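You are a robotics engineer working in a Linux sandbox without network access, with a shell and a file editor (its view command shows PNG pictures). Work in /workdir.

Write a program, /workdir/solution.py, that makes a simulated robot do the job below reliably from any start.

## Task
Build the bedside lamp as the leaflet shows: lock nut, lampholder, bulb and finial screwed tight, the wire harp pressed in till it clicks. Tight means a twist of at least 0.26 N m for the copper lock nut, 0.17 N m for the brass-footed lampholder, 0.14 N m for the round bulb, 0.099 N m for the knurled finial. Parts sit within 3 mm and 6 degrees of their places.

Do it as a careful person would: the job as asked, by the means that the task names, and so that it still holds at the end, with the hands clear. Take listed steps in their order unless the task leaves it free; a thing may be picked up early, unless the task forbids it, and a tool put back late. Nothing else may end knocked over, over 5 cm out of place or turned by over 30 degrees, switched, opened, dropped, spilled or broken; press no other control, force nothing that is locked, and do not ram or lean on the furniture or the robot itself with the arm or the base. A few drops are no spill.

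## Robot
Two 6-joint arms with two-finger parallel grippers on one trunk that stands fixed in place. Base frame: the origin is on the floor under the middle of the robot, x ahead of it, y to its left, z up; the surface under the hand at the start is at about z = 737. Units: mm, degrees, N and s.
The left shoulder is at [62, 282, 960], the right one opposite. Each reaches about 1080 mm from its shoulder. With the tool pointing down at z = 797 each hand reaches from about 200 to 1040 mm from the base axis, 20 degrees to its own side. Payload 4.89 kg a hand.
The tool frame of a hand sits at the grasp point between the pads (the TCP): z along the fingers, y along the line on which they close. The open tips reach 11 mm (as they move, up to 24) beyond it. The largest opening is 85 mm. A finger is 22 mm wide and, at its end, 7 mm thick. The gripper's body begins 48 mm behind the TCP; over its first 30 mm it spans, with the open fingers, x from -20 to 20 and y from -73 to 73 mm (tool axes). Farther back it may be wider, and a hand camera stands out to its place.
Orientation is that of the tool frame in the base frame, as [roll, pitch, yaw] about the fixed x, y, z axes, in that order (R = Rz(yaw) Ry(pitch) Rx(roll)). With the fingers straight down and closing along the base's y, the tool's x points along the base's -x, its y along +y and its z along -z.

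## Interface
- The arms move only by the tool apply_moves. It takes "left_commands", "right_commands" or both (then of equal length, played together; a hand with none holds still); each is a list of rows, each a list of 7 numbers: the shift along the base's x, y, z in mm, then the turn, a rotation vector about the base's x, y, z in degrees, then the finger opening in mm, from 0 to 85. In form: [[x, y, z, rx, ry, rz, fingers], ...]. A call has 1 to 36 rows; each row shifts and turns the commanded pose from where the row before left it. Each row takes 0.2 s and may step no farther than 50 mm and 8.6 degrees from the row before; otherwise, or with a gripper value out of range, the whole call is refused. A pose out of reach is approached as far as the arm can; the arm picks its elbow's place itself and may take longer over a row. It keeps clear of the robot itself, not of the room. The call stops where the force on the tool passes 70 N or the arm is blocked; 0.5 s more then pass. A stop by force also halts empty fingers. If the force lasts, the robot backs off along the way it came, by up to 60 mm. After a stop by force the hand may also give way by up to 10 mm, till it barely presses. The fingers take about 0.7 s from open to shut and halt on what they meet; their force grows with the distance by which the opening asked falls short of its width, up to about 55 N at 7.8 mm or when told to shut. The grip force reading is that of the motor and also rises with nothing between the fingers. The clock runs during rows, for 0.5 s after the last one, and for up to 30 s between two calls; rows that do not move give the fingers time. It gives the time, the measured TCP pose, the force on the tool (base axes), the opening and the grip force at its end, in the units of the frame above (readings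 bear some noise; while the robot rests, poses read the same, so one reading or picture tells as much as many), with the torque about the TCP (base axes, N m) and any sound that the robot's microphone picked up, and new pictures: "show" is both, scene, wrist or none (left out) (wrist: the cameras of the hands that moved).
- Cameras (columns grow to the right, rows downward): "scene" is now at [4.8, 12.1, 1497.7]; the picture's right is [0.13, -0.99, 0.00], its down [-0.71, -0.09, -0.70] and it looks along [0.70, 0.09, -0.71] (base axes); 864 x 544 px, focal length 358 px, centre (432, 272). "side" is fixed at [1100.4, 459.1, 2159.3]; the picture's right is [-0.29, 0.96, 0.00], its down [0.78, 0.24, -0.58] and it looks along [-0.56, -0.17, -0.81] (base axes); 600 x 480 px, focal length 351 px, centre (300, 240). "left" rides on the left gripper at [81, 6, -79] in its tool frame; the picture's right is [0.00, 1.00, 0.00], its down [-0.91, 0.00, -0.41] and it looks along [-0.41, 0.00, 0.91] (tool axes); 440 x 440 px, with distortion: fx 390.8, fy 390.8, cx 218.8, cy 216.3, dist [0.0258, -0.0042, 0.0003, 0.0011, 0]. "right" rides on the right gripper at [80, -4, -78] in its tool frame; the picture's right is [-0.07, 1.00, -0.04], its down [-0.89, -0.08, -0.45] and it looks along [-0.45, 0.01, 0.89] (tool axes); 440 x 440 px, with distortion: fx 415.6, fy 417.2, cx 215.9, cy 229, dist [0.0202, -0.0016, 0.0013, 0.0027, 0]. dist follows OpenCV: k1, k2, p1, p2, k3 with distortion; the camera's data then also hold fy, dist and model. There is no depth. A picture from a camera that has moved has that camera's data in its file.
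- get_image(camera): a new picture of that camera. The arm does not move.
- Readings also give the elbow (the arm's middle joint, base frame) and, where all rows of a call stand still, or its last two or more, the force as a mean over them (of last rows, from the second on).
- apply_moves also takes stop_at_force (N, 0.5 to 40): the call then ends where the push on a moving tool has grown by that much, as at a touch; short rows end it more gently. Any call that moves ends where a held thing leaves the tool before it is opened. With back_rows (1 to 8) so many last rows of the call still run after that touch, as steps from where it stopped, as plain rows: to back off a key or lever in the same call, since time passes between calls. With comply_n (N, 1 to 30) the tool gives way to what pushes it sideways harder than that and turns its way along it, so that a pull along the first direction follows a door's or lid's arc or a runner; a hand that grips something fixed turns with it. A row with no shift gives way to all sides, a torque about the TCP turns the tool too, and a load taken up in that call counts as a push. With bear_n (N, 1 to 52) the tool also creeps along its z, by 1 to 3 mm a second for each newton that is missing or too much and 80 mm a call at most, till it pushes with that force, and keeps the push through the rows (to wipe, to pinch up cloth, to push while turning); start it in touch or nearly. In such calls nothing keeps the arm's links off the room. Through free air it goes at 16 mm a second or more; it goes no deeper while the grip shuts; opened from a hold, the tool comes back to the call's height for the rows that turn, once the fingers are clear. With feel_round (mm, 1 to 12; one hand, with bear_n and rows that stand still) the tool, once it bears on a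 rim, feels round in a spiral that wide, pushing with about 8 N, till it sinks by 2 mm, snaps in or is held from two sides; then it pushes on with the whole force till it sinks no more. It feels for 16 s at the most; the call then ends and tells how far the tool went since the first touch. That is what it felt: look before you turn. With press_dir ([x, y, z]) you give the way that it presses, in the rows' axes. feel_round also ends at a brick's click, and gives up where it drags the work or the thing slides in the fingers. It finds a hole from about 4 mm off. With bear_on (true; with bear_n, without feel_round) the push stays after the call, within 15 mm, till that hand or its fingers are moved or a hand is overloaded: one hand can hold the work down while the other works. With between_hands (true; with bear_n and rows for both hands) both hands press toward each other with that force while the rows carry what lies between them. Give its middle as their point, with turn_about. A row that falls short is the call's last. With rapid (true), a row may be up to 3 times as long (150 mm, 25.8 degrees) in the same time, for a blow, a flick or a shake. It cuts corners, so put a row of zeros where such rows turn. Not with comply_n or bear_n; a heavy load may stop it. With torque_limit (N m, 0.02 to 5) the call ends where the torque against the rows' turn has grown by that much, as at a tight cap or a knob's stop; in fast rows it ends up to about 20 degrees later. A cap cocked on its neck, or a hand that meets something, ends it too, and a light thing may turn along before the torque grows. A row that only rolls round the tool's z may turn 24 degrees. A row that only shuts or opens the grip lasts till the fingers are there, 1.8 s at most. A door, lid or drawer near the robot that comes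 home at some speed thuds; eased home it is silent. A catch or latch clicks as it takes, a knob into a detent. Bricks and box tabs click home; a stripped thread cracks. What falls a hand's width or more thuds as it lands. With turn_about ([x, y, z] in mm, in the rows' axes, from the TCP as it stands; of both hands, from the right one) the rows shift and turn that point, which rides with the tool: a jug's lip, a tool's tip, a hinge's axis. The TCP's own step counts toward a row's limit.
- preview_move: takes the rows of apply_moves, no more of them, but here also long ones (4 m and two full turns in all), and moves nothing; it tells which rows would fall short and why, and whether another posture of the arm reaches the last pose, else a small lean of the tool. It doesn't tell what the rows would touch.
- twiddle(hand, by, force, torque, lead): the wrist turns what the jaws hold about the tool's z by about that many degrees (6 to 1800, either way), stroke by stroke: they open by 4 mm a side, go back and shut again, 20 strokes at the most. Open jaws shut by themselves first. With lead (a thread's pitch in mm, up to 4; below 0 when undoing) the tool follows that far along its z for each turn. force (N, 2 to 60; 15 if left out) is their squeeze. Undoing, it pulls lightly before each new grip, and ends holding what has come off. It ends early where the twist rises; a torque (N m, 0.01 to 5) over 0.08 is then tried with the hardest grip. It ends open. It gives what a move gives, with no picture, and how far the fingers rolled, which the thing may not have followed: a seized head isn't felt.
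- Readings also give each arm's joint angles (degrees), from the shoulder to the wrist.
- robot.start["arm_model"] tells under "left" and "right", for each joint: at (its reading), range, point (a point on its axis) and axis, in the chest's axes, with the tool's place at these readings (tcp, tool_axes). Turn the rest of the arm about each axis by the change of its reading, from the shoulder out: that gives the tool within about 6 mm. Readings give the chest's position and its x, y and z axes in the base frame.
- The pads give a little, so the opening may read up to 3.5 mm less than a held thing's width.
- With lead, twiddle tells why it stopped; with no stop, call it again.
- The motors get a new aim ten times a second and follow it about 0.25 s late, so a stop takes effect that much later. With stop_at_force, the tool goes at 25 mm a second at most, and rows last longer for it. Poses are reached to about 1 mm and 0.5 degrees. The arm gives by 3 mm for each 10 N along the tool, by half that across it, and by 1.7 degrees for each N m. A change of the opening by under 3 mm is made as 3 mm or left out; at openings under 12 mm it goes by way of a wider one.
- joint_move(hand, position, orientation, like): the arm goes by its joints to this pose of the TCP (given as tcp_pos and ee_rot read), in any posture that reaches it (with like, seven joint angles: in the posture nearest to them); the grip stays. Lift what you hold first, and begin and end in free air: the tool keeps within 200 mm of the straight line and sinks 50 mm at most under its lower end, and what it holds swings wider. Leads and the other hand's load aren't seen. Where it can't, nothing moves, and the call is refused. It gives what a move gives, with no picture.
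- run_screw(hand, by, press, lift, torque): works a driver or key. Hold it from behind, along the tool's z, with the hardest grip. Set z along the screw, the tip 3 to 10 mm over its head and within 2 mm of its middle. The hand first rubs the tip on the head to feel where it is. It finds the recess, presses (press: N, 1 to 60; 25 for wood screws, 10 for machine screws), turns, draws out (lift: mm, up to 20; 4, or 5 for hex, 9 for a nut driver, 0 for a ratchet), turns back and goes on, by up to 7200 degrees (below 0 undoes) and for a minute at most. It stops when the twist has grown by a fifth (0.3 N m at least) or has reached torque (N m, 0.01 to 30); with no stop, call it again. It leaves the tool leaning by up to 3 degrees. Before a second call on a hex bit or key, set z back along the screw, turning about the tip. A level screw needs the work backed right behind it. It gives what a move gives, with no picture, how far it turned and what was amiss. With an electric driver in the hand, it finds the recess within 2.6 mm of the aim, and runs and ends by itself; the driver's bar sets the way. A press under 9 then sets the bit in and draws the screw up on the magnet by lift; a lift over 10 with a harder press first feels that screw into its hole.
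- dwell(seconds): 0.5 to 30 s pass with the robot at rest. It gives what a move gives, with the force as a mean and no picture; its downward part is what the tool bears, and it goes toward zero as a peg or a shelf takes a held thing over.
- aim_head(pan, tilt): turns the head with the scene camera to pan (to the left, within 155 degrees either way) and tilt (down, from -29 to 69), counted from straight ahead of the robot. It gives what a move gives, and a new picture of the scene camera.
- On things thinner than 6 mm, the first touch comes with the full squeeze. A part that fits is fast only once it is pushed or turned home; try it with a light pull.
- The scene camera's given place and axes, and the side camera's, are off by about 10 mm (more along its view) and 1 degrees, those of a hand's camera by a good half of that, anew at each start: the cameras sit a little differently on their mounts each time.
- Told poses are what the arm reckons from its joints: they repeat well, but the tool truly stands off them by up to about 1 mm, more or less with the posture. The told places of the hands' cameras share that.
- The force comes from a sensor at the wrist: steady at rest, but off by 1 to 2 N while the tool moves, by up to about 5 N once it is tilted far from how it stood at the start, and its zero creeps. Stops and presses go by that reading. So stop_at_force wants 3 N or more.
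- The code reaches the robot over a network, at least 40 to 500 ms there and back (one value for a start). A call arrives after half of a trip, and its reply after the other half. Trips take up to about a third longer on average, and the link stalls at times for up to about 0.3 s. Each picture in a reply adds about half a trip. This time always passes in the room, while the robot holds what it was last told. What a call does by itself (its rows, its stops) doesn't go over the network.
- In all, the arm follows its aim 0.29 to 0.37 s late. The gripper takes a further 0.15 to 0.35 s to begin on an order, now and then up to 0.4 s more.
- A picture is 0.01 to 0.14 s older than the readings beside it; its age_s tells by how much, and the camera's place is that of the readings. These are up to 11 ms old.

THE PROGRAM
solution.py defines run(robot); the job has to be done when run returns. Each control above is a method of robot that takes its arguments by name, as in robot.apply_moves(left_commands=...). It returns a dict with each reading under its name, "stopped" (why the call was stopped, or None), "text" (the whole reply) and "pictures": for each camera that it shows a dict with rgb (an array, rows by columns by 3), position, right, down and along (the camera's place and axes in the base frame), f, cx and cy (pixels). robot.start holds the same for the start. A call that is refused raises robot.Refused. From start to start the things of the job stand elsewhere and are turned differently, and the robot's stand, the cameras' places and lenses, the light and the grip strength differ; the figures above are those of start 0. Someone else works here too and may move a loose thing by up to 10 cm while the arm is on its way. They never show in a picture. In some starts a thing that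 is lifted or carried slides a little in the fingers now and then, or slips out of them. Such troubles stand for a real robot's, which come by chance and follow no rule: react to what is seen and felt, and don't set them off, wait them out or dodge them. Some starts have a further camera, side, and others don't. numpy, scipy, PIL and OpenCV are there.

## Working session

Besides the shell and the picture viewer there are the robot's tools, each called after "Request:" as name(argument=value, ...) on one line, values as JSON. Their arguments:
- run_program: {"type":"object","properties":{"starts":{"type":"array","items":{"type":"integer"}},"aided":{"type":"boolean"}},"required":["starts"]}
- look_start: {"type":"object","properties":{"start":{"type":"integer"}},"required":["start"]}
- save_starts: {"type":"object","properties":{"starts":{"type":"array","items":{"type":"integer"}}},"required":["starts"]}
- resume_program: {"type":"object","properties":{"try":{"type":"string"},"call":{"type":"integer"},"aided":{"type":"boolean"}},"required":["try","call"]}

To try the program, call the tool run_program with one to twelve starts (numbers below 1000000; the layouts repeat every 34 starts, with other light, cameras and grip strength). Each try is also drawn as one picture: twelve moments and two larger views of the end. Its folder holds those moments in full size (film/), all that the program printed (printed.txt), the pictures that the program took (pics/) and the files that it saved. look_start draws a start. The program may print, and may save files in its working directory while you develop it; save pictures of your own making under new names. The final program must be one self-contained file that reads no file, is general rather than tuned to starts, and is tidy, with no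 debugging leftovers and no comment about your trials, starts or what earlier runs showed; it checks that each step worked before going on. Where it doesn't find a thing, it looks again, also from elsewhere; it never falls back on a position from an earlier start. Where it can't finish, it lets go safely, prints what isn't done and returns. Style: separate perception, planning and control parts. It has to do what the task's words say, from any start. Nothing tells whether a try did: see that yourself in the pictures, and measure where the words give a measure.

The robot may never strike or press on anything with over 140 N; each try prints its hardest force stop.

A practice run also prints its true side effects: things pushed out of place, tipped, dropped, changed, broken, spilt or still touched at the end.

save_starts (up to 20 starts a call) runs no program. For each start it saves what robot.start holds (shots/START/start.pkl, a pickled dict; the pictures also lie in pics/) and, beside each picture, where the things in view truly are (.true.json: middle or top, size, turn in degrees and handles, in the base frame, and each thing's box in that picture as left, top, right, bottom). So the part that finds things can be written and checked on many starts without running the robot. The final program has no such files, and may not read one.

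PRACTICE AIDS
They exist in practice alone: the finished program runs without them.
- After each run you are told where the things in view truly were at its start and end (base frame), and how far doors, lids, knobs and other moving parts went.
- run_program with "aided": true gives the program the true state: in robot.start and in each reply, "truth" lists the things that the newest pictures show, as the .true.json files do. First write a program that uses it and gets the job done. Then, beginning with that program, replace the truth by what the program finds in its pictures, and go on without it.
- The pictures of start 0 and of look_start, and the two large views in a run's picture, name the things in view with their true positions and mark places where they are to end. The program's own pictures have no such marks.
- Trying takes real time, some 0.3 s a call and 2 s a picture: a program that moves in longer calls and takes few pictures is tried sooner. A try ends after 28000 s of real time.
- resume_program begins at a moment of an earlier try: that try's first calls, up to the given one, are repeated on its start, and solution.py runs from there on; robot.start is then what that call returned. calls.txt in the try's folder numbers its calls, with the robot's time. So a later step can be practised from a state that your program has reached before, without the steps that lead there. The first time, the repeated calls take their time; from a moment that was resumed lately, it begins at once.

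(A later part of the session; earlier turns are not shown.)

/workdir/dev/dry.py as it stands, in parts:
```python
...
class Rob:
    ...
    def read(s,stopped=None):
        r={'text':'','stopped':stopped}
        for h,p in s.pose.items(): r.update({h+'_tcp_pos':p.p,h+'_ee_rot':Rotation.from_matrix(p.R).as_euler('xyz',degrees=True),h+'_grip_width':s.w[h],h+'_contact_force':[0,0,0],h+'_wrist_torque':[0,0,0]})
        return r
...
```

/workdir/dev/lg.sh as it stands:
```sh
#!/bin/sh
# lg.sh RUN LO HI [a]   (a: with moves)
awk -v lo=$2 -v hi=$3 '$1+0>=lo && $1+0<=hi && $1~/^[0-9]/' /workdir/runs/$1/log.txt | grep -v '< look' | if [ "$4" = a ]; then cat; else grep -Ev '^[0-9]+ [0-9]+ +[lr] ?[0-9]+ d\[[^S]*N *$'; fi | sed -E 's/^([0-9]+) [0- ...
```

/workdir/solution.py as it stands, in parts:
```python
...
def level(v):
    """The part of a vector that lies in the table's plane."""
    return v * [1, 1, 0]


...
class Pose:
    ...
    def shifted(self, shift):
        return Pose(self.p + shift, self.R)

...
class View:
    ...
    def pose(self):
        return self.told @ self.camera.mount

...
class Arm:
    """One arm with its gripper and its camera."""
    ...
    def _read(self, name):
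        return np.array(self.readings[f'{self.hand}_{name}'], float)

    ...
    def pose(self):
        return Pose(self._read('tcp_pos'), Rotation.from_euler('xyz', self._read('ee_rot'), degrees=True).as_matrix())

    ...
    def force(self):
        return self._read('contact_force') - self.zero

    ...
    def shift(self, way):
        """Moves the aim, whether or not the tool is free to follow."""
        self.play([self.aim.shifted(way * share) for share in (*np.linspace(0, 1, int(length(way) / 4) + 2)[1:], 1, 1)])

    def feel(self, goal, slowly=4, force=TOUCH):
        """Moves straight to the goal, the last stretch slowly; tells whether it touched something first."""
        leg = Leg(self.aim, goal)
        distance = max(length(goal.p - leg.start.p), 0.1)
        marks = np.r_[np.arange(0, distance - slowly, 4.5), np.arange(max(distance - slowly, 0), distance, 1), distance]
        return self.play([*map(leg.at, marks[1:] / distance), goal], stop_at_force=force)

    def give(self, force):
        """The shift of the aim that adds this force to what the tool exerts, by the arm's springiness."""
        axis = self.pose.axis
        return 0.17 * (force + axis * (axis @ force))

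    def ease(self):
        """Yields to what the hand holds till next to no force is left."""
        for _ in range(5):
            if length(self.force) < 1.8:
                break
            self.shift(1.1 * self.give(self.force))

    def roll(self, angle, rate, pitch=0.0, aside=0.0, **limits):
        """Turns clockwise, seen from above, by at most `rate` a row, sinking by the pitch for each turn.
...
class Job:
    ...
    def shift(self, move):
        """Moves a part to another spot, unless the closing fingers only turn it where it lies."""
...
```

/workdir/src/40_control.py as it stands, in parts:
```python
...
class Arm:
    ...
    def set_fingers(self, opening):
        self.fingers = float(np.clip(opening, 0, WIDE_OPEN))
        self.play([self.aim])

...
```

View /workdir/runs/034_start86/film.png

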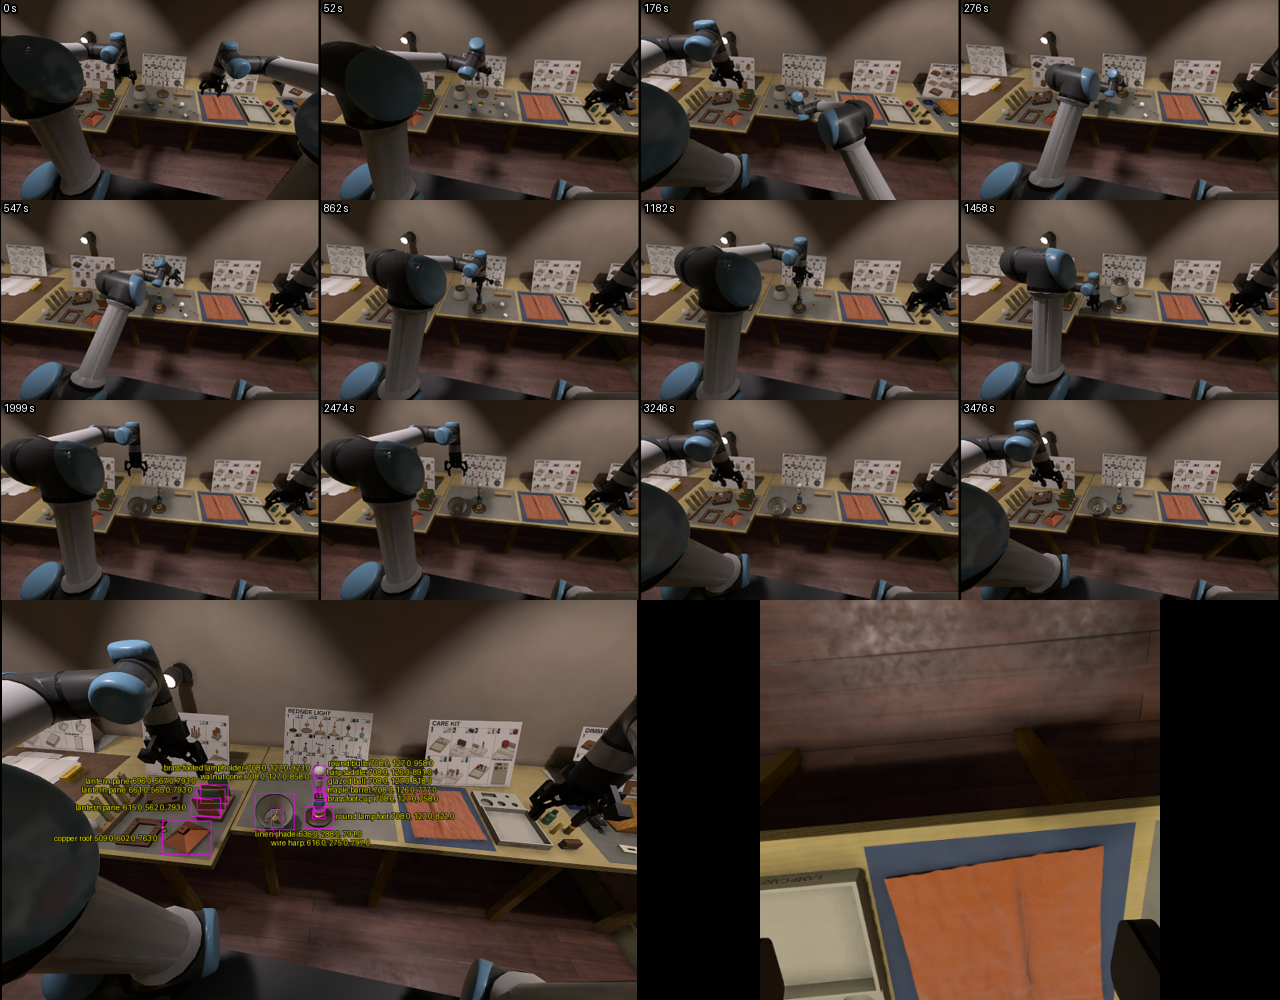

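```bash
cd /workdir; W=170 dev/lg.sh 034_start86 596 607 a | grep -v "< look\|> travel" | head -24; W=170 dev/lg.sh 034_start86 668 705 a | grep -v "< look\|> travel" | head -70
```

```text
596 r 3 d[0 0 0 0 0 0] g0.0 -> [702.4 130 1034.5] F[0.1 1 0.7] Tz-0.13 w16.8 65.4N 
597 r 2 d[-0.3 -0.2 -4.6 0.1 0.3 0.4] g0.0 -> [702.2 129.9 1029.9] F[0.8 0.8 0.5] Tz-0.13 w16.8 65.7N 
598 r10 d[0 0 -8 0 0 0] g0.0 stop4 -> [701.8 129.7 1021.5] F[0.6 0.8 0.7] Tz-0.11 w16.8 65.7N 
598 < enter at [1.2 0.2 -5]
598 > press_till_click 
599 r 3 d[0 0 -1.4 0 0 0] g0.0 -> [701.7 129.7 1020.4] F[0.6 0.9 0.5] Tz-0.13 w16.8 65.8N 
600 r 3 d[0 0 -1.4 0 0 0] g0.0 -> [702 129.5 1018.6] F[0.6 0.3 0.6] Tz-0.08 w16.8 65.8N 
601 r 3 d[0 0 -1.4 0 0 0] g0.0 -> [701.6 129.5 1017.8] F[0.1 0.5 0.7] Tz-0.08 w16.8 66.0N 
602 r 3 d[0 0 -1.4 0 0 0] g0.0 -> [701.3 129.6 1016.7] F[0.6 0.7 2.1] Tz-0.10 w16.8 65.5N 
603 r 3 d[0 0 -1.4 0 0 0] g0.0 -> [701 129.6 1016.5] F[0.7 0.7 4.6] Tz-0.10 w16.8 65.5N 
604 r 3 d[0.5 -0.2 -1.4 0 0 0] g0.0 -> [701.8 129.7 1015.5] F[-0.6 -0.6 5.2] Tz-0.03 w16.8 65.3N heard: snap
605 r 3 d[-0.5 -0.1 1.2 0 0 0] g0.0 -> [701.7 129.6 1015.5] F[0.7 0.5 3.2] Tz-0.05 w16.8 65.9N 
605 < press_till_click None
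606 r 1 d[0 0 0 0 0 0] g28.3 -> [701.7 129.4 1014.4] F[0.6 0.3 0.5] Tz-0.06 w28.1 0.0N 
607 r 7 d[0 0 45 0 0 0] g28.3 -> [701.8 129.4 1059.8] F[0.3 0.5 0.1] Tz-0.12 w28.1 0.1N 
668 l24 d[56.7 -229.3 259.6 0 0 -11.1] g11.6 -> [703.7 84.9 1062.5] F[1 0.4 -0.5] Tz-0.01 w16.4 32.2N 
670 l 6 d[10 83.4 0 0 0 0] g11.6 -> [714 168.2 1062.5] F[1 -0.6 -0.4] Tz-0.01 w16.4 31.7N 
671 < track finial backing 0.35 hue 0.33 moved[-1.3 0.4 -0.1] turned[0.6 0.5 -0.1]
671 < locate_held backing 0.35 moved[-1 0.4 -0.5] turned[0.6 0.5 -0.1]
671 < sight_load finial mid[715.2 168.6 1050.2] tilt0.3 dir-81 ERR[-0.8 -0.4 0.2] Ttilt0 Tyaw-84.0
671 < track foot backing 0.60 hue 0.71 moved[0.5 -0.2 -0.4] turned[0 0 0]
671 < locate_lamp 0.60 moved[0.5 -0.2 -0.4] foot mid[709.9 126.8 871.4] tilt0.0 dir23 ERR[0.9 -0.2 50.4] Ttilt0 Tyaw-82.0
672 l 5 d[-5.8 -42.3 -2.6 0.5 -0.5 -0.1] g11.6 -> [708.6 125.8 1059.9] F[0.9 0.4 -0.6] Tz0.00 w16.4 31.5N 
672 > start_thread 
673 l 5 d[0 0 -19.3 0 0 0] g11.6 -> [708.4 126.1 1040.4] F[0.7 -0.2 0.2] Tz0.01 w16.4 31.5N 
674 l 3 d[0 0 0 0 0 0] g11.6 -> [708.4 126.1 1040.5] F[0.6 -0.1 0] Tz0.00 w16.4 31.8N 
675 l13 d[0 0 -12 0 0 0] g11.6 stop4 -> [708.1 126.1 1039.1] F[0.6 0.1 1.1] Tz0.00 w16.4 31.4N STOP:row 4 (left touch
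676 l 3 d[0 0 -0.6 0 0 0] g11.6 -> [708 126.1 1039] F[0.8 -0.2 2.6] Tz0.00 w16.4 31.8N 
677 l 4 d[0.2 0.5 -0.1 0 0 -25] g11.6 -> [708.4 126.3 1038.9] F[0.6 0.4 2.9] Tz0.02 w16.4 31.3N 
678 l 3 d[0 0.1 0 0 0 0] g11.6 -> [708.4 126.3 1038.9] F[0.7 0.3 2.7] Tz0.02 w16.4 31.7N 
679 l 4 d[0.4 0.4 -0.1 0 0 -25] g11.6 -> [708.6 126.7 1038.9] F[0.7 0.5 2.9] Tz0.02 w16.4 31.6N 
680 l 3 d[0 0.1 0 0 0 0] g11.6 -> [708.6 126.6 1038.9] F[0.8 0.5 2.6] Tz0.02 w16.4 31.8N 
681 l 4 d[0.5 0.2 -0.1 0 0 -25] g11.6 -> [709.1 127.1 1038.8] F[0.1 0.2 2.7] Tz0.02 w16.4 31.9N 
682 l 3 d[-0.1 0.1 -0.1 0 0 0] g11.6 -> [709.3 127.1 1038.8] F[0 0.1 3] Tz0.01 w16.4 32.2N 
683 l 4 d[0.6 0 -0.1 0 0 -25] g11.6 -> [710.1 127 1038.8] F[0.3 0.3 2.3] Tz0.00 w16.4 31.3N 
683 > resists_pull 
683 > press_till_click 
684 l 3 d[0 0 -1.4 0 0 0] g11.6 -> [709.8 126.9 1038.6] F[0.1 0.3 4] Tz-0.01 w16.4 32.4N 
685 l 3 d[0 0 -1.7 0 0 0] g11.6 -> [710 126.9 1037.6] F[1.7 0.5 5.4] Tz0.00 w16.4 31.5N 
686 l 3 d[0.1 0 -1.7 0 0 0] g11.6 -> [710.3 126.9 1037.6] F[1.4 0.5 10.1] Tz0.00 w16.4 32.0N 
687 l 3 d[0.1 0 -1.7 0 0 0] g11.6 -> [710.3 126.9 1037.6] F[0.9 0.6 12.4] Tz-0.01 w16.4 32.4N 
688 l 3 d[0 0 -1.7 0 0 0] g11.6 -> [710.4 126.8 1037.5] F[0.4 0.3 16] Tz-0.01 w16.4 31.9N 
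689 l 3 d[0 0 -1.7 0 0 0] g11.6 -> [710.4 126.8 1037.5] F[-0.2 0.1 19.6] Tz-0.02 w16.4 31.5N 
690 l 3 d[-0.1 0 -1.7 0 0 0] g11.6 -> [710.5 126.6 1037.4] F[-0.4 0.1 23.5] Tz-0.02 w16.4 32.2N 
691 l 3 d[-0.1 0 -1.7 0 0 0] g11.6 -> [710.4 126.8 1037.4] F[-0.8 -0.5 25.6] Tz-0.02 w16.4 31.7N 
692 l 3 d[-0.1 0 -1.7 0 0 0] g11.6 -> [710.2 127.1 1037.4] F[1.3 0.1 29.2] Tz-0.02 w16.4 32.2N 
693 l 3 d[0.1 0 -1.7 0 0 0] g11.6 -> [710.7 126.5 1037.3] F[-0.7 0 30.9] Tz-0.02 w16.4 32.0N 
694 l 3 d[-0.1 0 -1.7 0 0 0] g11.6 -> [710.5 126.6 1036.8] F[0.9 -0.1 33.5] Tz-0.01 w16.4 32.3N 
695 l 3 d[0 0 -1.7 0 0 0] g11.6 -> [710.6 126.8 1036.1] F[0.7 0 34.4] Tz-0.02 w16.4 32.2N 
696 l 3 d[0 0 -1.7 0 0 0] g11.6 -> [710.6 126.8 1034.1] F[-1.1 -0.5 35.1] Tz-0.02 w16.4 31.9N 
697 l 3 d[-0.1 0 -1.7 0 0 0] g11.6 -> [710.6 126.9 1031.1] F[0.6 0 33.2] Tz-0.01 w15.9 30.5N 
698 l 3 d[0 0 -1.7 0 0 0] g11.6 -> [710.5 127.2 1031.1] F[0.3 0.2 36.7] Tz-0.01 w15.9 29.9N 
699 l 3 d[0 0 -1.7 0 0 0] g11.6 -> [710.7 126.7 1031.1] F[0.7 0.9 38.5] Tz0.00 w15.9 30.0N 
700 l 3 d[0 0.1 -1.7 0 0 0] g11.6 -> [710.6 126.9 1031] F[-0.1 0.6 42.6] Tz-0.01 w15.9 30.6N 
701 l 3 d[0 0 -1.7 0 0 0] g11.6 -> [710.6 127 1030.6] F[-0.1 0.5 45.4] Tz-0.01 w15.9 30.1N 
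702 l 6 d[-0.3 0.2 15.4 0 0 0] g11.6 -> [710.2 127.5 1030.7] F[2 -0.4 15.8] Tz-0.01 w15.9 29.3N 
702 !!SNAG in press_till_click the harp did not click
702 > put_back 
703 l 3 d[0 0 0 0 0 0] g11.6 -> [710.2 127.5 1030.7] F[1.9 -0.1 15.7] Tz0.00 w15.9 30.4N 
704 l13 d[0 0 12 0 0 0] g11.6 stop4 -> [709.8 127.5 1034.2] F[1.2 0 -1.3] Tz0.00 w15.9 30.2N 
704 > set_down 
705 l36 d[-62.4 186.6 -242.8 0.2 0.1 110.8] g11.6 -> [657.4 282.1 887.6] F[0.8 -0.1 -0.2] Tz0.00 w10.4 0.0N STOP:row 27 (left held thing left the tool; the co heard: thud
705 !!SNAG in set_down stopped in row 27 (left hand): the held thing left the tool; the commanded pose is now the measured one
705 > put_back 
```

```bash
cd /workdir; grep -l "heard.*pop" runs/*/log.txt runs/*/printed.txt 2>/dev/null; grep -h "heard.*pop" runs/*/log.txt | cut -c1-260; sed -n 1,60p dev/hooks.py | grep -n "heard" 
```

```text
runs/026_start47/log.txt
runs/028_start47/log.txt
runs/030_start77/log.txt
runs/034_start86/log.txt
645 1334  l13 d[-0.2 -0.1 -0.3 0 0 -100] g11.5 -> [668.3 160.2 1045.8] F[0.1 -0.7 3.1] Tz0.00 w16.4 35.7N heard: pop
674 1414  l14 d[0 0 -12 0 0 0] g11.6 stop4 -> [665.2 159.5 1045.9] F[0.4 0.3 1.2] Tz-0.01 w16.8 35.9N STOP:row 10 (left force on the tool changed by as heard: pop
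756 1582  l14 d[0 0 -12 0 0 0] g11.4 stop4 -> [736.2 87.4 1039.7] F[-1.2 0.3 -1.4] Tz0.01 w16.3 27.0N STOP:row 5 (left force on the tool changed by as m heard: pop
675 1488  l13 d[0 0 -12 0 0 0] g11.6 stop4 -> [708.1 126.1 1039.1] F[0.6 0.1 1.1] Tz0.00 w16.4 31.4N STOP:row 4 (left force on the tool changed by as m heard: pop
35:                    x=[l for l in r['text'].splitlines() if any(w in l for w in('heard','reach','short','slid'))]
```

```bash
cd /workdir; grep -h "heard" runs/030_start77/log.txt runs/028_start47/log.txt runs/026_start47/log.txt| cut -c1-140; W=150 dev/lg.sh 030_start77 754 775 a | grep -v "< look\|> travel" | head -40; W=150 dev/lg.sh 028_start47 672 695 a | grep -v "< look\|> travel" | head -40; sed -n '/tests/,$p' dev/hooks.py | head -40
```

```text
128 292  l21 d[263.5 243.1 155.2 0 0 0] g0.0 -> [699.5 -157.9 889] F[-1.5 0 -3.3] Tz0.04 w0.0 33.5N STOP:row 11 (left held thing left the to
677 1391  r 3 d[0 0 -1.4 0 0 0] g0.0 -> [731.3 80.7 1016.8] F[0.4 1.6 3.1] Tz-0.24 w16.3 44.8N heard: snap
756 1582  l14 d[0 0 -12 0 0 0] g11.4 stop4 -> [736.2 87.4 1039.7] F[-1.2 0.3 -1.4] Tz0.01 w16.3 27.0N STOP:row 5 (left force on the tool cha
778 1613  l 5 d[0 0.3 9.7 0 0 0] g11.4 -> [736.5 88.4 1031.4] F[1 0.6 10.7] Tz-0.02 w16.0 24.2N heard: snap
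597 1230  r 3 d[0.4 -0.1 -1.3 0 0 0] g0.0 -> [660 162.8 1023.5] F[-4.8 2.2 3.3] Tz-0.04 w16.4 74.8N heard: snap
674 1414  l14 d[0 0 -12 0 0 0] g11.6 stop4 -> [665.2 159.5 1045.9] F[0.4 0.3 1.2] Tz-0.01 w16.8 35.9N STOP:row 10 (left force on the tool ch
698 1447  l 3 d[-0.1 0 -1.7 0 0 0] g11.6 -> [666.2 159.7 1038.3] F[-2 1.6 43.5] Tz-0.02 w16.4 34.1N heard: snap
577 1194  r 3 d[0 0 -1.2 0 0 0] g0.0 -> [661.8 163.2 1023.5] F[-4.2 1.5 3.6] Tz-0.05 w16.4 74.4N heard: snap
645 1334  l13 d[-0.2 -0.1 -0.3 0 0 -100] g11.5 -> [668.3 160.2 1045.8] F[0.1 -0.7 3.1] Tz0.00 w16.4 35.7N heard: pop
709 1452  l 3 d[0 0 0 0 0 0] g11.5 -> [643 -138.5 908.5] F[0.2 0.5 0] Tz-0.01 w12.1 7.3N heard: thud
710 1454  l 1 d[0 0 0 0 0 0] g27.5 -> [643 -138.5 908.5] F[-0.1 0.4 0.3] Tz-0.02 w27.7 0.0N heard: thud
711 1458  l19 d[-162.7 599.3 181.6 -0.3 -0.3 26.3] g27.5 -> [479.8 460.2 1089.8] F[0.3 -0.1 0.4] Tz-0.03 w27.7 0.0N heard: thud, thud, thud,
754 l 5 d[0 0 -18.9 0 0 0] g11.4 -> [736 87.6 1041.7] F[-2.9 0.5 -1.6] Tz-0.01 w16.3 27.3N 
755 l 3 d[0 0 0 0 0 0] g11.4 -> [736.4 87.5 1041.7] F[-1.3 0 -1.2] Tz-0.01 w16.3 26.2N 
756 l14 d[0 0 -12 0 0 0] g11.4 stop4 -> [736.2 87.4 1039.7] F[-1.2 0.3 -1.4] Tz0.01 w16.3 27.0N STOP:row 5 (left touch
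757 l 3 d[0 0.1 -1.1 0 0 0] g11.4 -> [736.1 87.4 1039.7] F[-1.8 0.5 1.1] Tz0.01 w16.3 27.3N 
758 l 4 d[0 0 -0.1 0 0 -25] g11.4 -> [736.3 87.6 1039.6] F[-0.9 0.6 1.1] Tz0.01 w16.3 27.5N 
759 l 3 d[0.1 0.1 -0.2 0 0 0] g11.4 -> [736.3 87.6 1039.6] F[-1.1 0.5 1.4] Tz0.00 w16.3 26.6N 
760 l 4 d[-0.1 0 -0.1 0 0 -25] g11.4 -> [736.5 87.2 1039.5] F[-1.1 0.5 1.7] Tz0.00 w16.3 26.6N 
761 l 3 d[0 0.1 0 0 0 0] g11.4 -> [736.5 87.2 1039.5] F[-1.2 0.2 1.5] Tz0.00 w16.3 27.0N 
762 l 4 d[-0.1 0 -0.1 0 0 -25] g11.4 -> [736.9 87.3 1039.6] F[-0.8 0.5 0.8] Tz0.01 w16.3 26.6N 
763 l 3 d[0.1 0.1 -0.3 0 0 0] g11.4 -> [736.9 87.3 1039.6] F[-0.9 0.5 1] Tz0.00 w16.3 26.6N 
764 l 4 d[-0.1 0 -0.1 0 0 -25] g11.4 -> [736.5 87.4 1039.5] F[-0.8 0.4 3.1] Tz0.00 w16.3 26.8N 
764 > resists_pull 
764 > press_till_click 
765 l 3 d[0 0 -1.7 0 0 0] g11.4 -> [736.5 87.4 1039.5] F[-1 0.5 5.2] Tz0.00 w16.3 27.1N 
766 l 3 d[0 0 -1.7 0 0 0] g11.4 -> [736.5 87.4 1039.5] F[-1.4 0.7 8.9] Tz0.00 w16.3 27.3N 
767 l 3 d[0 0.1 -1.7 0 0 0] g11.4 -> [736.5 87.4 1039.5] F[-1.3 0.6 10.7] Tz-0.01 w16.3 26.6N 
768 l 3 d[0 0.1 -1.7 0 0 0] g11.4 -> [736.5 87.3 1039.4] F[-1.6 0.7 14.6] Tz-0.01 w16.3 27.1N 
769 l 3 d[0 0.1 -1.7 0 0 0] g11.4 -> [736.5 87.1 1039.4] F[-1.5 0.6 18.2] Tz-0.01 w16.3 26.3N 
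770 l 3 d[0 0.1 -1.7 0 0 0] g11.4 -> [736.5 87.2 1039.1] F[-1.4 0.1 21.4] Tz-0.02 w16.3 27.2N 
771 l 3 d[0 0 -1.7 0 0 0] g11.4 -> [736.7 87.3 1037.9] F[-1.7 0.6 20.9] Tz-0.03 w16.3 26.8N 
772 l 3 d[0 0.1 -1.7 0 0 0] g11.4 -> [736.7 87.4 1036.3] F[-1.7 0.6 20.7] Tz-0.03 w16.3 27.2N 
773 l 3 d[0 0.1 -1.7 0 0 0] g11.4 -> [736.6 87.1 1032.6] F[-2 0.1 18.1] Tz-0.03 w16.0 24.5N 
774 l 3 d[-0.1 0 -1.7 0 0 0] g11.4 -> [736.5 87.7 1031.5] F[-2.6 0.2 18.5] Tz-0.03 w16.0 24.3N 
775 l 3 d[-0.1 0 -1.7 0 0 0] g11.4 -> [736.4 87.8 1031.5] F[-0.6 0.9 21.5] Tz-0.03 w16.0 23.6N 
672 l 5 d[0 0 -19.1 0 0 0] g11.6 -> [665.1 159.4 1050.8] F[0.2 0.1 0.6] Tz-0.01 w16.8 36.4N 
673 l 3 d[0 0 0 0 0 0] g11.6 -> [665.1 159.4 1050.9] F[0.3 0.4 0.6] Tz-0.01 w16.8 36.4N 
674 l14 d[0 0 -12 0 0 0] g11.6 stop4 -> [665.2 159.5 1045.9] F[0.4 0.3 1.2] Tz-0.01 w16.8 35.9N STOP:row 10 (left touch
675 l 3 d[0 0 -0.8 0 0 0] g11.6 -> [665.3 159.5 1045.9] F[1.1 0.2 3] Tz-0.01 w16.8 36.3N 
676 l 4 d[0.2 0.7 -0.1 0 0 -25] g11.6 -> [665.6 160.2 1045.6] F[1.3 0.6 3.4] Tz0.00 w16.8 36.4N 
677 l 3 d[0.2 0 -0.1 0 0 0] g11.6 -> [665.6 160.2 1045.6] F[1.4 0.5 3.3] Tz-0.01 w16.8 36.3N 
678 l 4 d[0.5 0.6 -0.1 0 0 -25] g11.6 -> [666.3 160.5 1045.6] F[0.4 0.3 3.4] Tz0.02 w16.8 36.7N 
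679 l 3 d[0 0 -0.1 0 0 0] g11.6 -> [666.3 160.5 1045.6] F[0.3 0.1 3.6] Tz0.02 w16.8 36.2N 
680 l 4 d[0.7 0.3 -0.1 0 0 -25] g11.6 -> [666.7 160.4 1045.6] F[-0.6 0.2 3.1] Tz0.00 w16.8 36.4N 
681 l 3 d[-0.2 0 -0.2 0 0 0] g11.6 -> [666.7 160.3 1045.6] F[-0.6 0.1 3.5] Tz-0.01 w16.8 36.7N 
682 l 4 d[0.8 0 -0.1 0 0 -25] g11.6 -> [666.7 161 1045.2] F[-0.1 0 2.9] Tz-0.01 w16.8 36.2N 
682 > resists_pull 
682 > press_till_click 
683 l 3 d[0 0 -1.7 0 0 0] g11.6 -> [666.7 160.7 1045.2] F[-1.2 -0.7 7.1] Tz-0.01 w16.8 36.9N 
684 l 3 d[-0.2 -0.1 -1.7 0 0 0] g11.6 -> [666.5 160.5 1045.1] F[-0.8 -0.1 8.9] Tz-0.02 w16.8 36.8N 
685 l 3 d[-0.1 -0.1 -1.7 0 0 0] g11.6 -> [666.5 160.5 1045.2] F[-0.6 0 12.9] Tz-0.02 w16.8 36.2N 
686 l 3 d[-0.1 0 -1.7 0 0 0] g11.6 -> [666.6 160.3 1045.2] F[-0.9 0.4 17] Tz-0.02 w16.8 36.2N 
687 l 3 d[-0.1 0 -1.7 0 0 0] g11.6 -> [666.4 160.8 1045.1] F[-1.6 -0.8 19.3] Tz-0.01 w16.8 36.5N 
688 l 3 d[-0.2 -0.1 -1.7 0 0 0] g11.6 -> [666.6 160.4 1045.1] F[-1.7 -0.2 23.2] Tz-0.02 w16.8 36.7N 
689 l 3 d[-0.2 -0.1 -1.7 0 0 0] g11.6 -> [666.8 159.8 1045.2] F[-1.8 -0.2 27] Tz-0.02 w16.8 37.2N 
690 l 3 d[-0.2 -0.1 -1.7 0 0 0] g11.6 -> [666.6 160.1 1045.2] F[-0.3 -0.5 28.9] Tz-0.01 w16.8 36.3N 
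691 l 3 d[-0.1 -0.1 -1.7 0 0 0] g11.6 -> [666.8 159.7 1044.3] F[0.7 0.3 31.4] Tz-0.04 w16.8 36.1N 
692 l 3 d[0 0 -1.7 0 0 0] g11.6 -> [666.7 160.2 1042.1] F[0.2 -0.1 31.3] Tz-0.03 w16.8 36.0N 
693 l 3 d[0 -0.1 -1.7 0 0 0] g11.6 -> [666.5 160.2 1039.6] F[0.6 0 30] Tz-0.02 w16.8 34.7N 
694 l 3 d[0 -0.1 -1.7 0 0 0] g11.6 -> [666.6 159.6 1038.5] F[0.5 0.3 30.3] Tz-0.03 w16.8 33.8N 
695 l 3 d[0 0 -1.7 0 0 0] g11.6 -> [666.4 160 1038.5] F[0.1 -0.2 33.4] Tz-0.03 w16.8 34.5N 
def _tests(robot):
    here=np.array(robot.start['pictures']['left']['position']) if 'left' in robot.start['pictures'] else np.zeros(3)
    if length(here-[468.6, 282.9, 1165.2])<1:
        f=resists_pull
        def g(arm):
            r=f(arm)
            if r and arm.catch:
                _log('TEST forced pop')
                for _ in range(4):
                    if arm.catch=='open' or arm.force[2]<-6: break
                    arm.shift(Z*1.0)
                arm.ease(); keep_harp_in(arm)
            return r
        globals()['resists_pull']=g
    if length(here-[535.7, 432.7, 1110.4])<1:
        h=Job.put_on
        def k(job,step,arm):
            if step.kind.name=='harp' and not getattr(_D,'dropped',0):
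                _D.dropped=1;_log('TEST drop')
                job.travel(arm,arm.aim.shifted([-110,0,110])); arm.set_fingers(40); arm.set_fingers(0); raise Snag('test drop')
            return h(job,step,arm)
        Job.put_on=k
def _watch(name,others):
    f=Arm.play
    def g(arm,path,**k):
        r=f(arm,path,**k)
        if arm.grasp and arm.grasp.held.kind.name==name and arm.load.pose.p[2]>880 and arm.load.pose.p[2]<925 and (k or path[-1].p[2]<arm.pose.p[2]-1):
            T=arm.robot.get_image(camera='scene').get('truth') or []
            _D.looks.append(dict(n=-1,hand=arm.hand,tool=arm.pose,opening=0,held=None,truth=T))
            _log('WATCH',_cmp(arm.load),[(t['centre'],t.get('tilt'),t.get('yaw')) for t in T if _NAMES.get(t['name']) in others])
        return r
    Arm.play=g
def run(robot):
    if _TESTS=='1': _tests(robot)
    if _TESTS=='2': _watch('harp',('saddle',))
    _install(); rob=_Rob(robot); t0=_tm.time()
    if _STATE:
        _D.n=_CALL; job=_loads(_b64.b64decode(_STATE),rob); fresh=Job(rob)
        for k,v in fresh.__dict__.items(): job.__dict__.setdefault(k,v)
        for k,v in fresh.scene.__dict__.items(): job.scene.__dict__.setdefault(k,v)
```

```bash
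cd /workdir; cat > dev/exp.py <<'E'
import sys,glob
src=''.join(open(f).read() for f in sorted(glob.glob('/workdir/src/*.py')))
common='''

def _mk(robot,hand,fingers):
    arm=Arm(robot,dict(robot.start),hand); arm.fingers=fingers; arm.zero=arm._read('contact_force'); arm.catch='shut'
    f=arm.play
    def play(path,**k):
        r=f(path,**k)
        h=' '.join(re.findall(r'heard.*', arm.readings['text']))
        if h or _V[0]: print(_T[0],np.round(arm.aim.p-P0[0],1),np.round(arm.pose.p-P0[0],1),'F',np.round(arm.force,1),'T' if r else '',h)
        return r
    arm.play=play; P0[0]=arm.pose.p
    return arm
_T=[''];_V=[1];P0=[0]
def say(s,v=1): _T[0]=s;_V[0]=v
def tru(robot):
    T=robot.get_image(camera='scene').get('truth') or []
    print([(t['name'][-5:],t['centre'],t.get('tilt'),t.get('yaw')) for t in T if any(w in t['name'] for w in ('harp','finial','shade'))])
'''
open('/workdir/solution.py','w').write(src+common+open(sys.argv[1]).read())
E
cat > /tmp/x1.py <<'E'
def run(robot):
    arm=_mk(robot,'left',11.6); tru(robot)
    say('feel'); arm.feel(arm.aim.shifted(-Z*12),slowly=12); print(arm.readings['text'][:600]); tru(robot)
    say('turn',0)
    for _ in range(4):
        arm.shift(arm.give(arm.force - Z * 3)); arm.roll(25, 8, 1.0, 1.3)
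    tru(robot)
    say('lift')
    for _ in range(4): arm.shift(Z*1.3)
    tru(robot)
    for k in range(2):
        say('press')
        for _ in range(14):
            arm.shift(-Z*1.3+arm.give(0.5*level(arm.force)))
            if arm.catch=='shut' or arm.force[2]>16: break
        tru(robot)
        say('ease',0); arm.ease()
        say('pull')
        for _ in range(12):
            arm.shift(Z*0.8)
            if arm.catch=='open' or arm.force[2]<-9: break
        tru(robot)
E
python3 dev/exp.py /tmp/x1.py; grep -n "Thread(" src/10_models.py
```

```text
233:    ('nut', 171, ROD_TOP, Thread(1.0, 7.2, 0.26, nudge=3.5, lean=6)),
234:    ('lampholder', 182.8, ROD_TOP, Thread(1.0, 4.4, 0.17)),
235:    ('bulb', 206.6, 225, Thread(CAP_PITCH, 7.8, 0.14)),
238:    ('finial', 293.4, 300.5, Thread(1.0, 6.5, 0.099)),
```

Request:
resume_program(try="034_start86", call=674, aided=true)

```text
start 86: the program ran to its end; ended at 1544 s after 47 calls; force stops 0; side effects: cl finial is still touched; picture: runs/035_start86/film.png
truly, at the start (base frame, mm): round lamp foot middle [902.0, 127.0, 821.0], turned -77.0 degrees; brass foot cup middle [762.0, 122.0, 738.0], turned -84.0 degrees; maple barrel middle [749.0, 213.0, 745.0], turned 156.0 degrees; brass ring middle [687.0, 31.0, 736.0], turned 4.0 degrees; glazed ball middle [689.0, 172.0, 753.0], turned 140.0 degrees; brass ring middle [852.0, 1.0, 736.0], turned 17.0 degrees; walnut cone middle [691.0, 325.0, 744.0], turned 68.0 degrees; black neck sleeve middle [943.0, 0.0, 739.0], turned -155.0 degrees; harp saddle middle [710.0, -161.0, 740.0], turned 55.0 degrees; linen shade middle [842.0, 324.0, 777.0], turned 167.0 degrees; copper lock nut middle [678.0, 405.0, 737.0], turned -149.0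 degrees; brass-footed lampholder middle [661.0, -89.0, 747.0], turned 50.0 degrees; round bulb middle [766.0, -48.0, 748.0], turned 166.0 degrees; wire harp middle [909.0, -33.0, 799.0], turned -87.0 degrees; knurled finial middle [773.0, 5.0, 739.0], turned 50.0 degrees; lantern pane middle [615.0, 562.0, 793.0], turned -87.0 degrees
truly, at the end (base frame, mm): round lamp foot middle [709.0, 127.0, 821.0], turned -82.0 degrees; brass foot cup middle [709.0, 127.0, 758.0], turned -119.0 degrees; maple barrel middle [709.0, 127.0, 777.0], turned 151.0 degrees; glazed ball middle [709.0, 127.0, 818.0], turned 135.0 degrees; walnut cone middle [709.0, 127.0, 858.0], turned 48.0 degrees; linen shade middle [709.0, 126.0, 967.0], turned 112.0 degrees; copper lock nut middle [709.0, 127.0, 897.0], turned -21.0 degrees; round bulb middle [709.0, 127.0, 958.0], turned 70.0 degrees
', [709.0, 127.0, 891.0], 0, 23.0), ('shade', [707.0, 125.0, 967.0], 1, 111.0), (' harp', [708.0, 125.0, 950.0], 1, -157.0), ('inial', [707.0, 124.0, 1026.0], 1, 176.0)]
lift [-1.8 -0.7 -1.6] [-1.2 -0.6 -1.6] F [1.  0.7 1.8]  
lift [-1.8 -0.7 -0.3] [-1.2 -0.5 -1. ] F [ 0.9  0.3 -0.8]  
lift [-1.8 -0.7  1. ] [-1.4 -0.6 -0.2] F [ 0.8  0.5 -0.8]  
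lift [-1.8 -0.7  2.3] [-1.  -0.5  1.6] F [ 0.7  0.1 -1.1]  
[('addle', [709.0, 127.0, 891.0], 0, 23.0), ('shade', [707.0, 125.0, 971.0], 1, 112.0), (' harp', [708.0, 125.0, 954.0], 1, -157.0), ('inial', [707.0, 124.0, 1029.0], 1, 176.0)]
press [-1.7 -0.7  1. ] [-1.1 -0.4  0.3] F [ 0.4  0.3 -0.8]  
press [-1.7 -0.7 -0.3] [-1.2 -0.6 -1. ] F [0.5 0.1 0. ]  
press [-1.7 -0.7 -1.6] [-2.  -0.5 -1.3] F [1.4 0.7 1.6]  
press [-1.6 -0.6 -2.9] [-1.7 -0.6 -2.2] F [1.2 0.7 3.5]  
press [-1.5 -0.5 -4.2] [-1.6 -0.5 -2.3] F [1.2 0.7 4.7]  
press [-1.4 -0.4 -5.5] [-1.3 -0.5 -2.4] F [ 0.6  1.2 10. ]  
press [-1.3 -0.3 -6.8] [-0.9 -0.4 -2.3] F [ 0.7  0.9 11.8]  
press [-1.2 -0.2 -8.1] [-0.5 -0.4 -2.4] F [ 1.7  0.7 12. ]  
press [-1.1 -0.1 -9.4] [-0.3 -0.4 -2.7] F [ 2.2  1.  14.7]  
press [ -0.9   0.  -10.7] [-0.3 -0.3 -2.7] F [ 2.6  1.6 16.3]  
[('addle', [709.0, 127.0, 891.0], 0, 23.0), ('shade', [708.0, 125.0, 966.0], 1, 112.0), (' harp', [709.0, 126.0, 950.0], 1, -157.0), ('inial', [708.0, 124.0, 1025.0], 1, 177.0)]
pull [-0.   0.5 -1.1] [ 0.   0.6 -1.4] F [ 0.4 -0.2  0. ]  
[('addle', [709.0, 127.0, 891.0], 0, 23.0), ('shade', [708.0, 126.0, 968.0], 1, 112.0), (' harp', [709.0, 126.0, 951.0], 1, -157.0), ('inial', [709.0, 125.0, 1026.0], 1, 177.0)]
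press [-0.   0.5 -2.4] [ 0.1  0.6 -1.9] F [0.2 0.4 2. ]  
press [-0.   0.5 -3.7] [ 0.   0.5 -2.3] F [-0.1  0.4  3.8]  
press [-0.   0.5 -5. ] [ 0.2  0.5 -3.1] F [0.9 0.5 4.7]  
press [ 0.1  0.5 -6.3] [ 0.5  0.7 -3.2] F [1.  1.1 9.2]  
press [ 0.2  0.6 -7.6] [ 0.6  0.7 -3.2] F [ 0.3  0.5 10.1]  
press [ 0.2  0.6 -8.9] [ 0.6  0.6 -3.2] F [ 0.1  0.5 11.8]  
press [  0.2   0.6 -10.2] [ 0.6  0.6 -3.2] F [-0.1  0.5 13.7]  
press [  0.2   0.6 -11.5] [ 0.7  0.5 -3.3] F [-0.4  0.5 17.5]  
[('addle', [709.0, 127.0, 891.0], 0, 23.0), ('shade', [709.0, 126.0, 966.0], 1, 112.0), (' harp', [709.0, 126.0, 950.0], 1, -156.0), ('inial', [709.0, 125.0, 1025.0], 1, 177.0)]
pull [ 0.3  0.8 -1.8] [ 1.   0.5 -1.6] F [0.7 0.1 0.2]  
[('addle', [709.0, 127.0, 891.0], 0, 23.0), ('shade', [709.0, 126.0, 967.0], 1, 112.0), (' harp', [709.0, 126.0, 951.0], 1, -156.0), ('inial', [709.0, 125.0, 1026.0], 1, 177.0)]
```

```bash
cd /workdir; head -12 runs/035_start86/printed.txt | cut -c1-420
```

```text
[('addle', [709.0, 127.0, 891.0], 0, 23.0), ('shade', [710.0, 127.0, 966.0], 0, 112.0), (' harp', [709.0, 127.0, 950.0], 0, -157.0), ('inial', [711.0, 126.0, 1028.0], 1, -84.0)]
feel [-0.3 -0.1 -1.3] [-0.3 -0.1 -1.3] F [-0.1  0.3  2. ] T heard: pop
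clock: 1489.0
left_tcp_pos: [708.3, 126.0, 1039.3]
left_ee_rot: [179.5, 0.7, 173.4]
left_contact_force: [0.5, 0.2, 2.0]
left_wrist_torque: [-0.01, 0.13, 0.0]
left_grip_width: 16.4
left_gripper_force: 31.9
left_joint angles: [13.8, 29.3, 0.0, 68.0, 98.0, 90.6, 7.1]
left_elbow: [260.9, 364.1, 1329.9]
right_tcp_pos: [479.8, -459.7, 1090.3]
```

```bash
cd /workdir; grep -n "'shade'\|'finial'\|SHADE\|FINIAL" src/10_models.py | head; sed -n '/^def shade/,/^$/p;/^def harp/,/^$/p' src/10_models.py; cat > /tmp/x1.py <<'E'
def run(robot):
    arm=_mk(robot,'left',11.6)
    say('feel'); arm.feel(arm.aim.shifted(-Z*12),slowly=12)
    say('turn',0)
    for _ in range(4):
        arm.shift(arm.give(arm.force - Z * 3)); arm.roll(25, 8, 1.0, -1.3)
    say('ease'); arm.ease(); tru(robot)
    arm.set_fingers(20.5)
    say('down'); arm.feel(arm.aim.shifted(-Z*12),slowly=12)
    say('press')
    for _ in range(14):
        arm.shift(-Z*1.0)
        if arm.catch=='shut' or arm.force[2]>25: break
    tru(robot)
E
python3 dev/exp.py /tmp/x1.py
```

```text
110:SHADE_HUB = 92
128:FINIAL = Shape(lathe([(3.1, 0), (9, 0), (9, 8.5), (3.8, 12.3), (6.8, 16.8), (6.8, 19.8), (0, 27.7)], 'brass',
134:SHADE = Shape(lathe([(72, 0), (74, 0), (74, 5.5, 'linen'), (50, 89, 'teal'), (49.6, 96), (46.7, 96)], 'teal', sides=48),
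135:              tube(3.65, 11, SHADE_HUB - 3, SHADE_HUB, 'brass', sides=20),
137:                for piece in wire([heading(yaw) * r + Z * (SHADE_HUB - 1) for r in (11, 48)], 1.9, 'brass')))
201:    Kind('shade', SHADE, [Hold(4, np.outer((19, 35), heading(yaw)) + Z * (SHADE_HUB - 1)) for yaw in (0, 120, 240)],
203:    Kind('finial', FINIAL, [waist(17.8, 0, 8.5)], squeeze=5, rests=(100,), fallen=(0,), perches=True, most_lean=3,
237:    ('shade', 202.4, 213),
238:    ('finial', 293.4, 300.5, Thread(1.0, 6.5, 0.099)),
```

Request:
resume_program(try="034_start86", call=674, aided=true)

```text
start 86: the program ran to its end; ended at 1508 s after 15 calls; force stops 0; side effects: cl shade is still touched; picture: runs/036_start86/film.png
truly, at the start (base frame, mm): round lamp foot middle [902.0, 127.0, 821.0], turned -77.0 degrees; brass foot cup middle [762.0, 122.0, 738.0], turned -84.0 degrees; maple barrel middle [749.0, 213.0, 745.0], turned 156.0 degrees; brass ring middle [687.0, 31.0, 736.0], turned 4.0 degrees; glazed ball middle [689.0, 172.0, 753.0], turned 140.0 degrees; brass ring middle [852.0, 1.0, 736.0], turned 17.0 degrees; walnut cone middle [691.0, 325.0, 744.0], turned 68.0 degrees; black neck sleeve middle [943.0, 0.0, 739.0], turned -155.0 degrees; harp saddle middle [710.0, -161.0, 740.0], turned 55.0 degrees; linen shade middle [842.0, 324.0, 777.0], turned 167.0 degrees; copper lock nut middle [678.0, 405.0, 737.0], turned -149.0 degrees; brass-footed lampholder middle [661.0, -89.0, 747.0], turned 50.0 degrees; round bulb middle [766.0, -48.0, 748.0], turned 166.0 degrees; wire harp middle [909.0, -33.0, 799.0], turned -87.0 degrees; knurled finial middle [773.0, 5.0, 739.0], turned 50.0 degrees; lantern pane middle [615.0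, 562.0, 793.0], turned -87.0 degrees
truly, at the end (base frame, mm): round lamp foot middle [709.0, 127.0, 821.0], turned -82.0 degrees; brass foot cup middle [709.0, 127.0, 758.0], turned -119.0 degrees; maple barrel middle [709.0, 127.0, 777.0], turned 151.0 degrees; glazed ball middle [709.0, 127.0, 818.0], turned 135.0 degrees; walnut cone middle [709.0, 127.0, 858.0], turned 48.0 degrees; linen shade middle [709.0, 127.0, 966.0], turned 112.0 degrees; brass-footed lampholder middle [709.0, 127.0, 923.0], turned 121.0 degrees; round bulb middle [709.0, 127.0, 958.0], turned 70.0 degrees; wire harp middle [710.0, 127.0, 950.0], turned -157.0 degrees; knurled finial middle [709.0, 127.0, 1025.0], turned 176.0 degrees; leaflet middle [1110.0, 157.0, 866.0], turned -88.0 degrees
feel [-0.3 -0.1 -1.3] [-0.3 -0.1 -1.3] F [0.  0.2 1.1] T heard: pop
ease [ 1.3  1.3 -1.5] [ 1.4  1.1 -1.6] F [-1.2  0.1  1.3]  
[('shade', [709.0, 126.0, 967.0], 0, 111.0), (' harp', [710.0, 126.0, 951.0], 0, -157.0), ('inial', [710.0, 126.0, 1026.0], 0, 176.0)]
ease [ 1.3  1.3 -1.5] [ 1.4  1.2 -1.9] F [0.3 0.  0.1]  
down [ 1.5  1.  -9.5] [ 1.5  1.  -9.5] F [0.5 0.2 0.1] T heard: snap
press [  1.5   1.  -10.5] [  1.6   1.  -10. ] F [0.4 0.2 0.9]  
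[('shade', [709.0, 127.0, 966.0], 0, 112.0), (' harp', [709.0, 127.0, 950.0], 0, -157.0), ('inial', [709.0, 127.0, 1025.0], 0, 176.0)]
```

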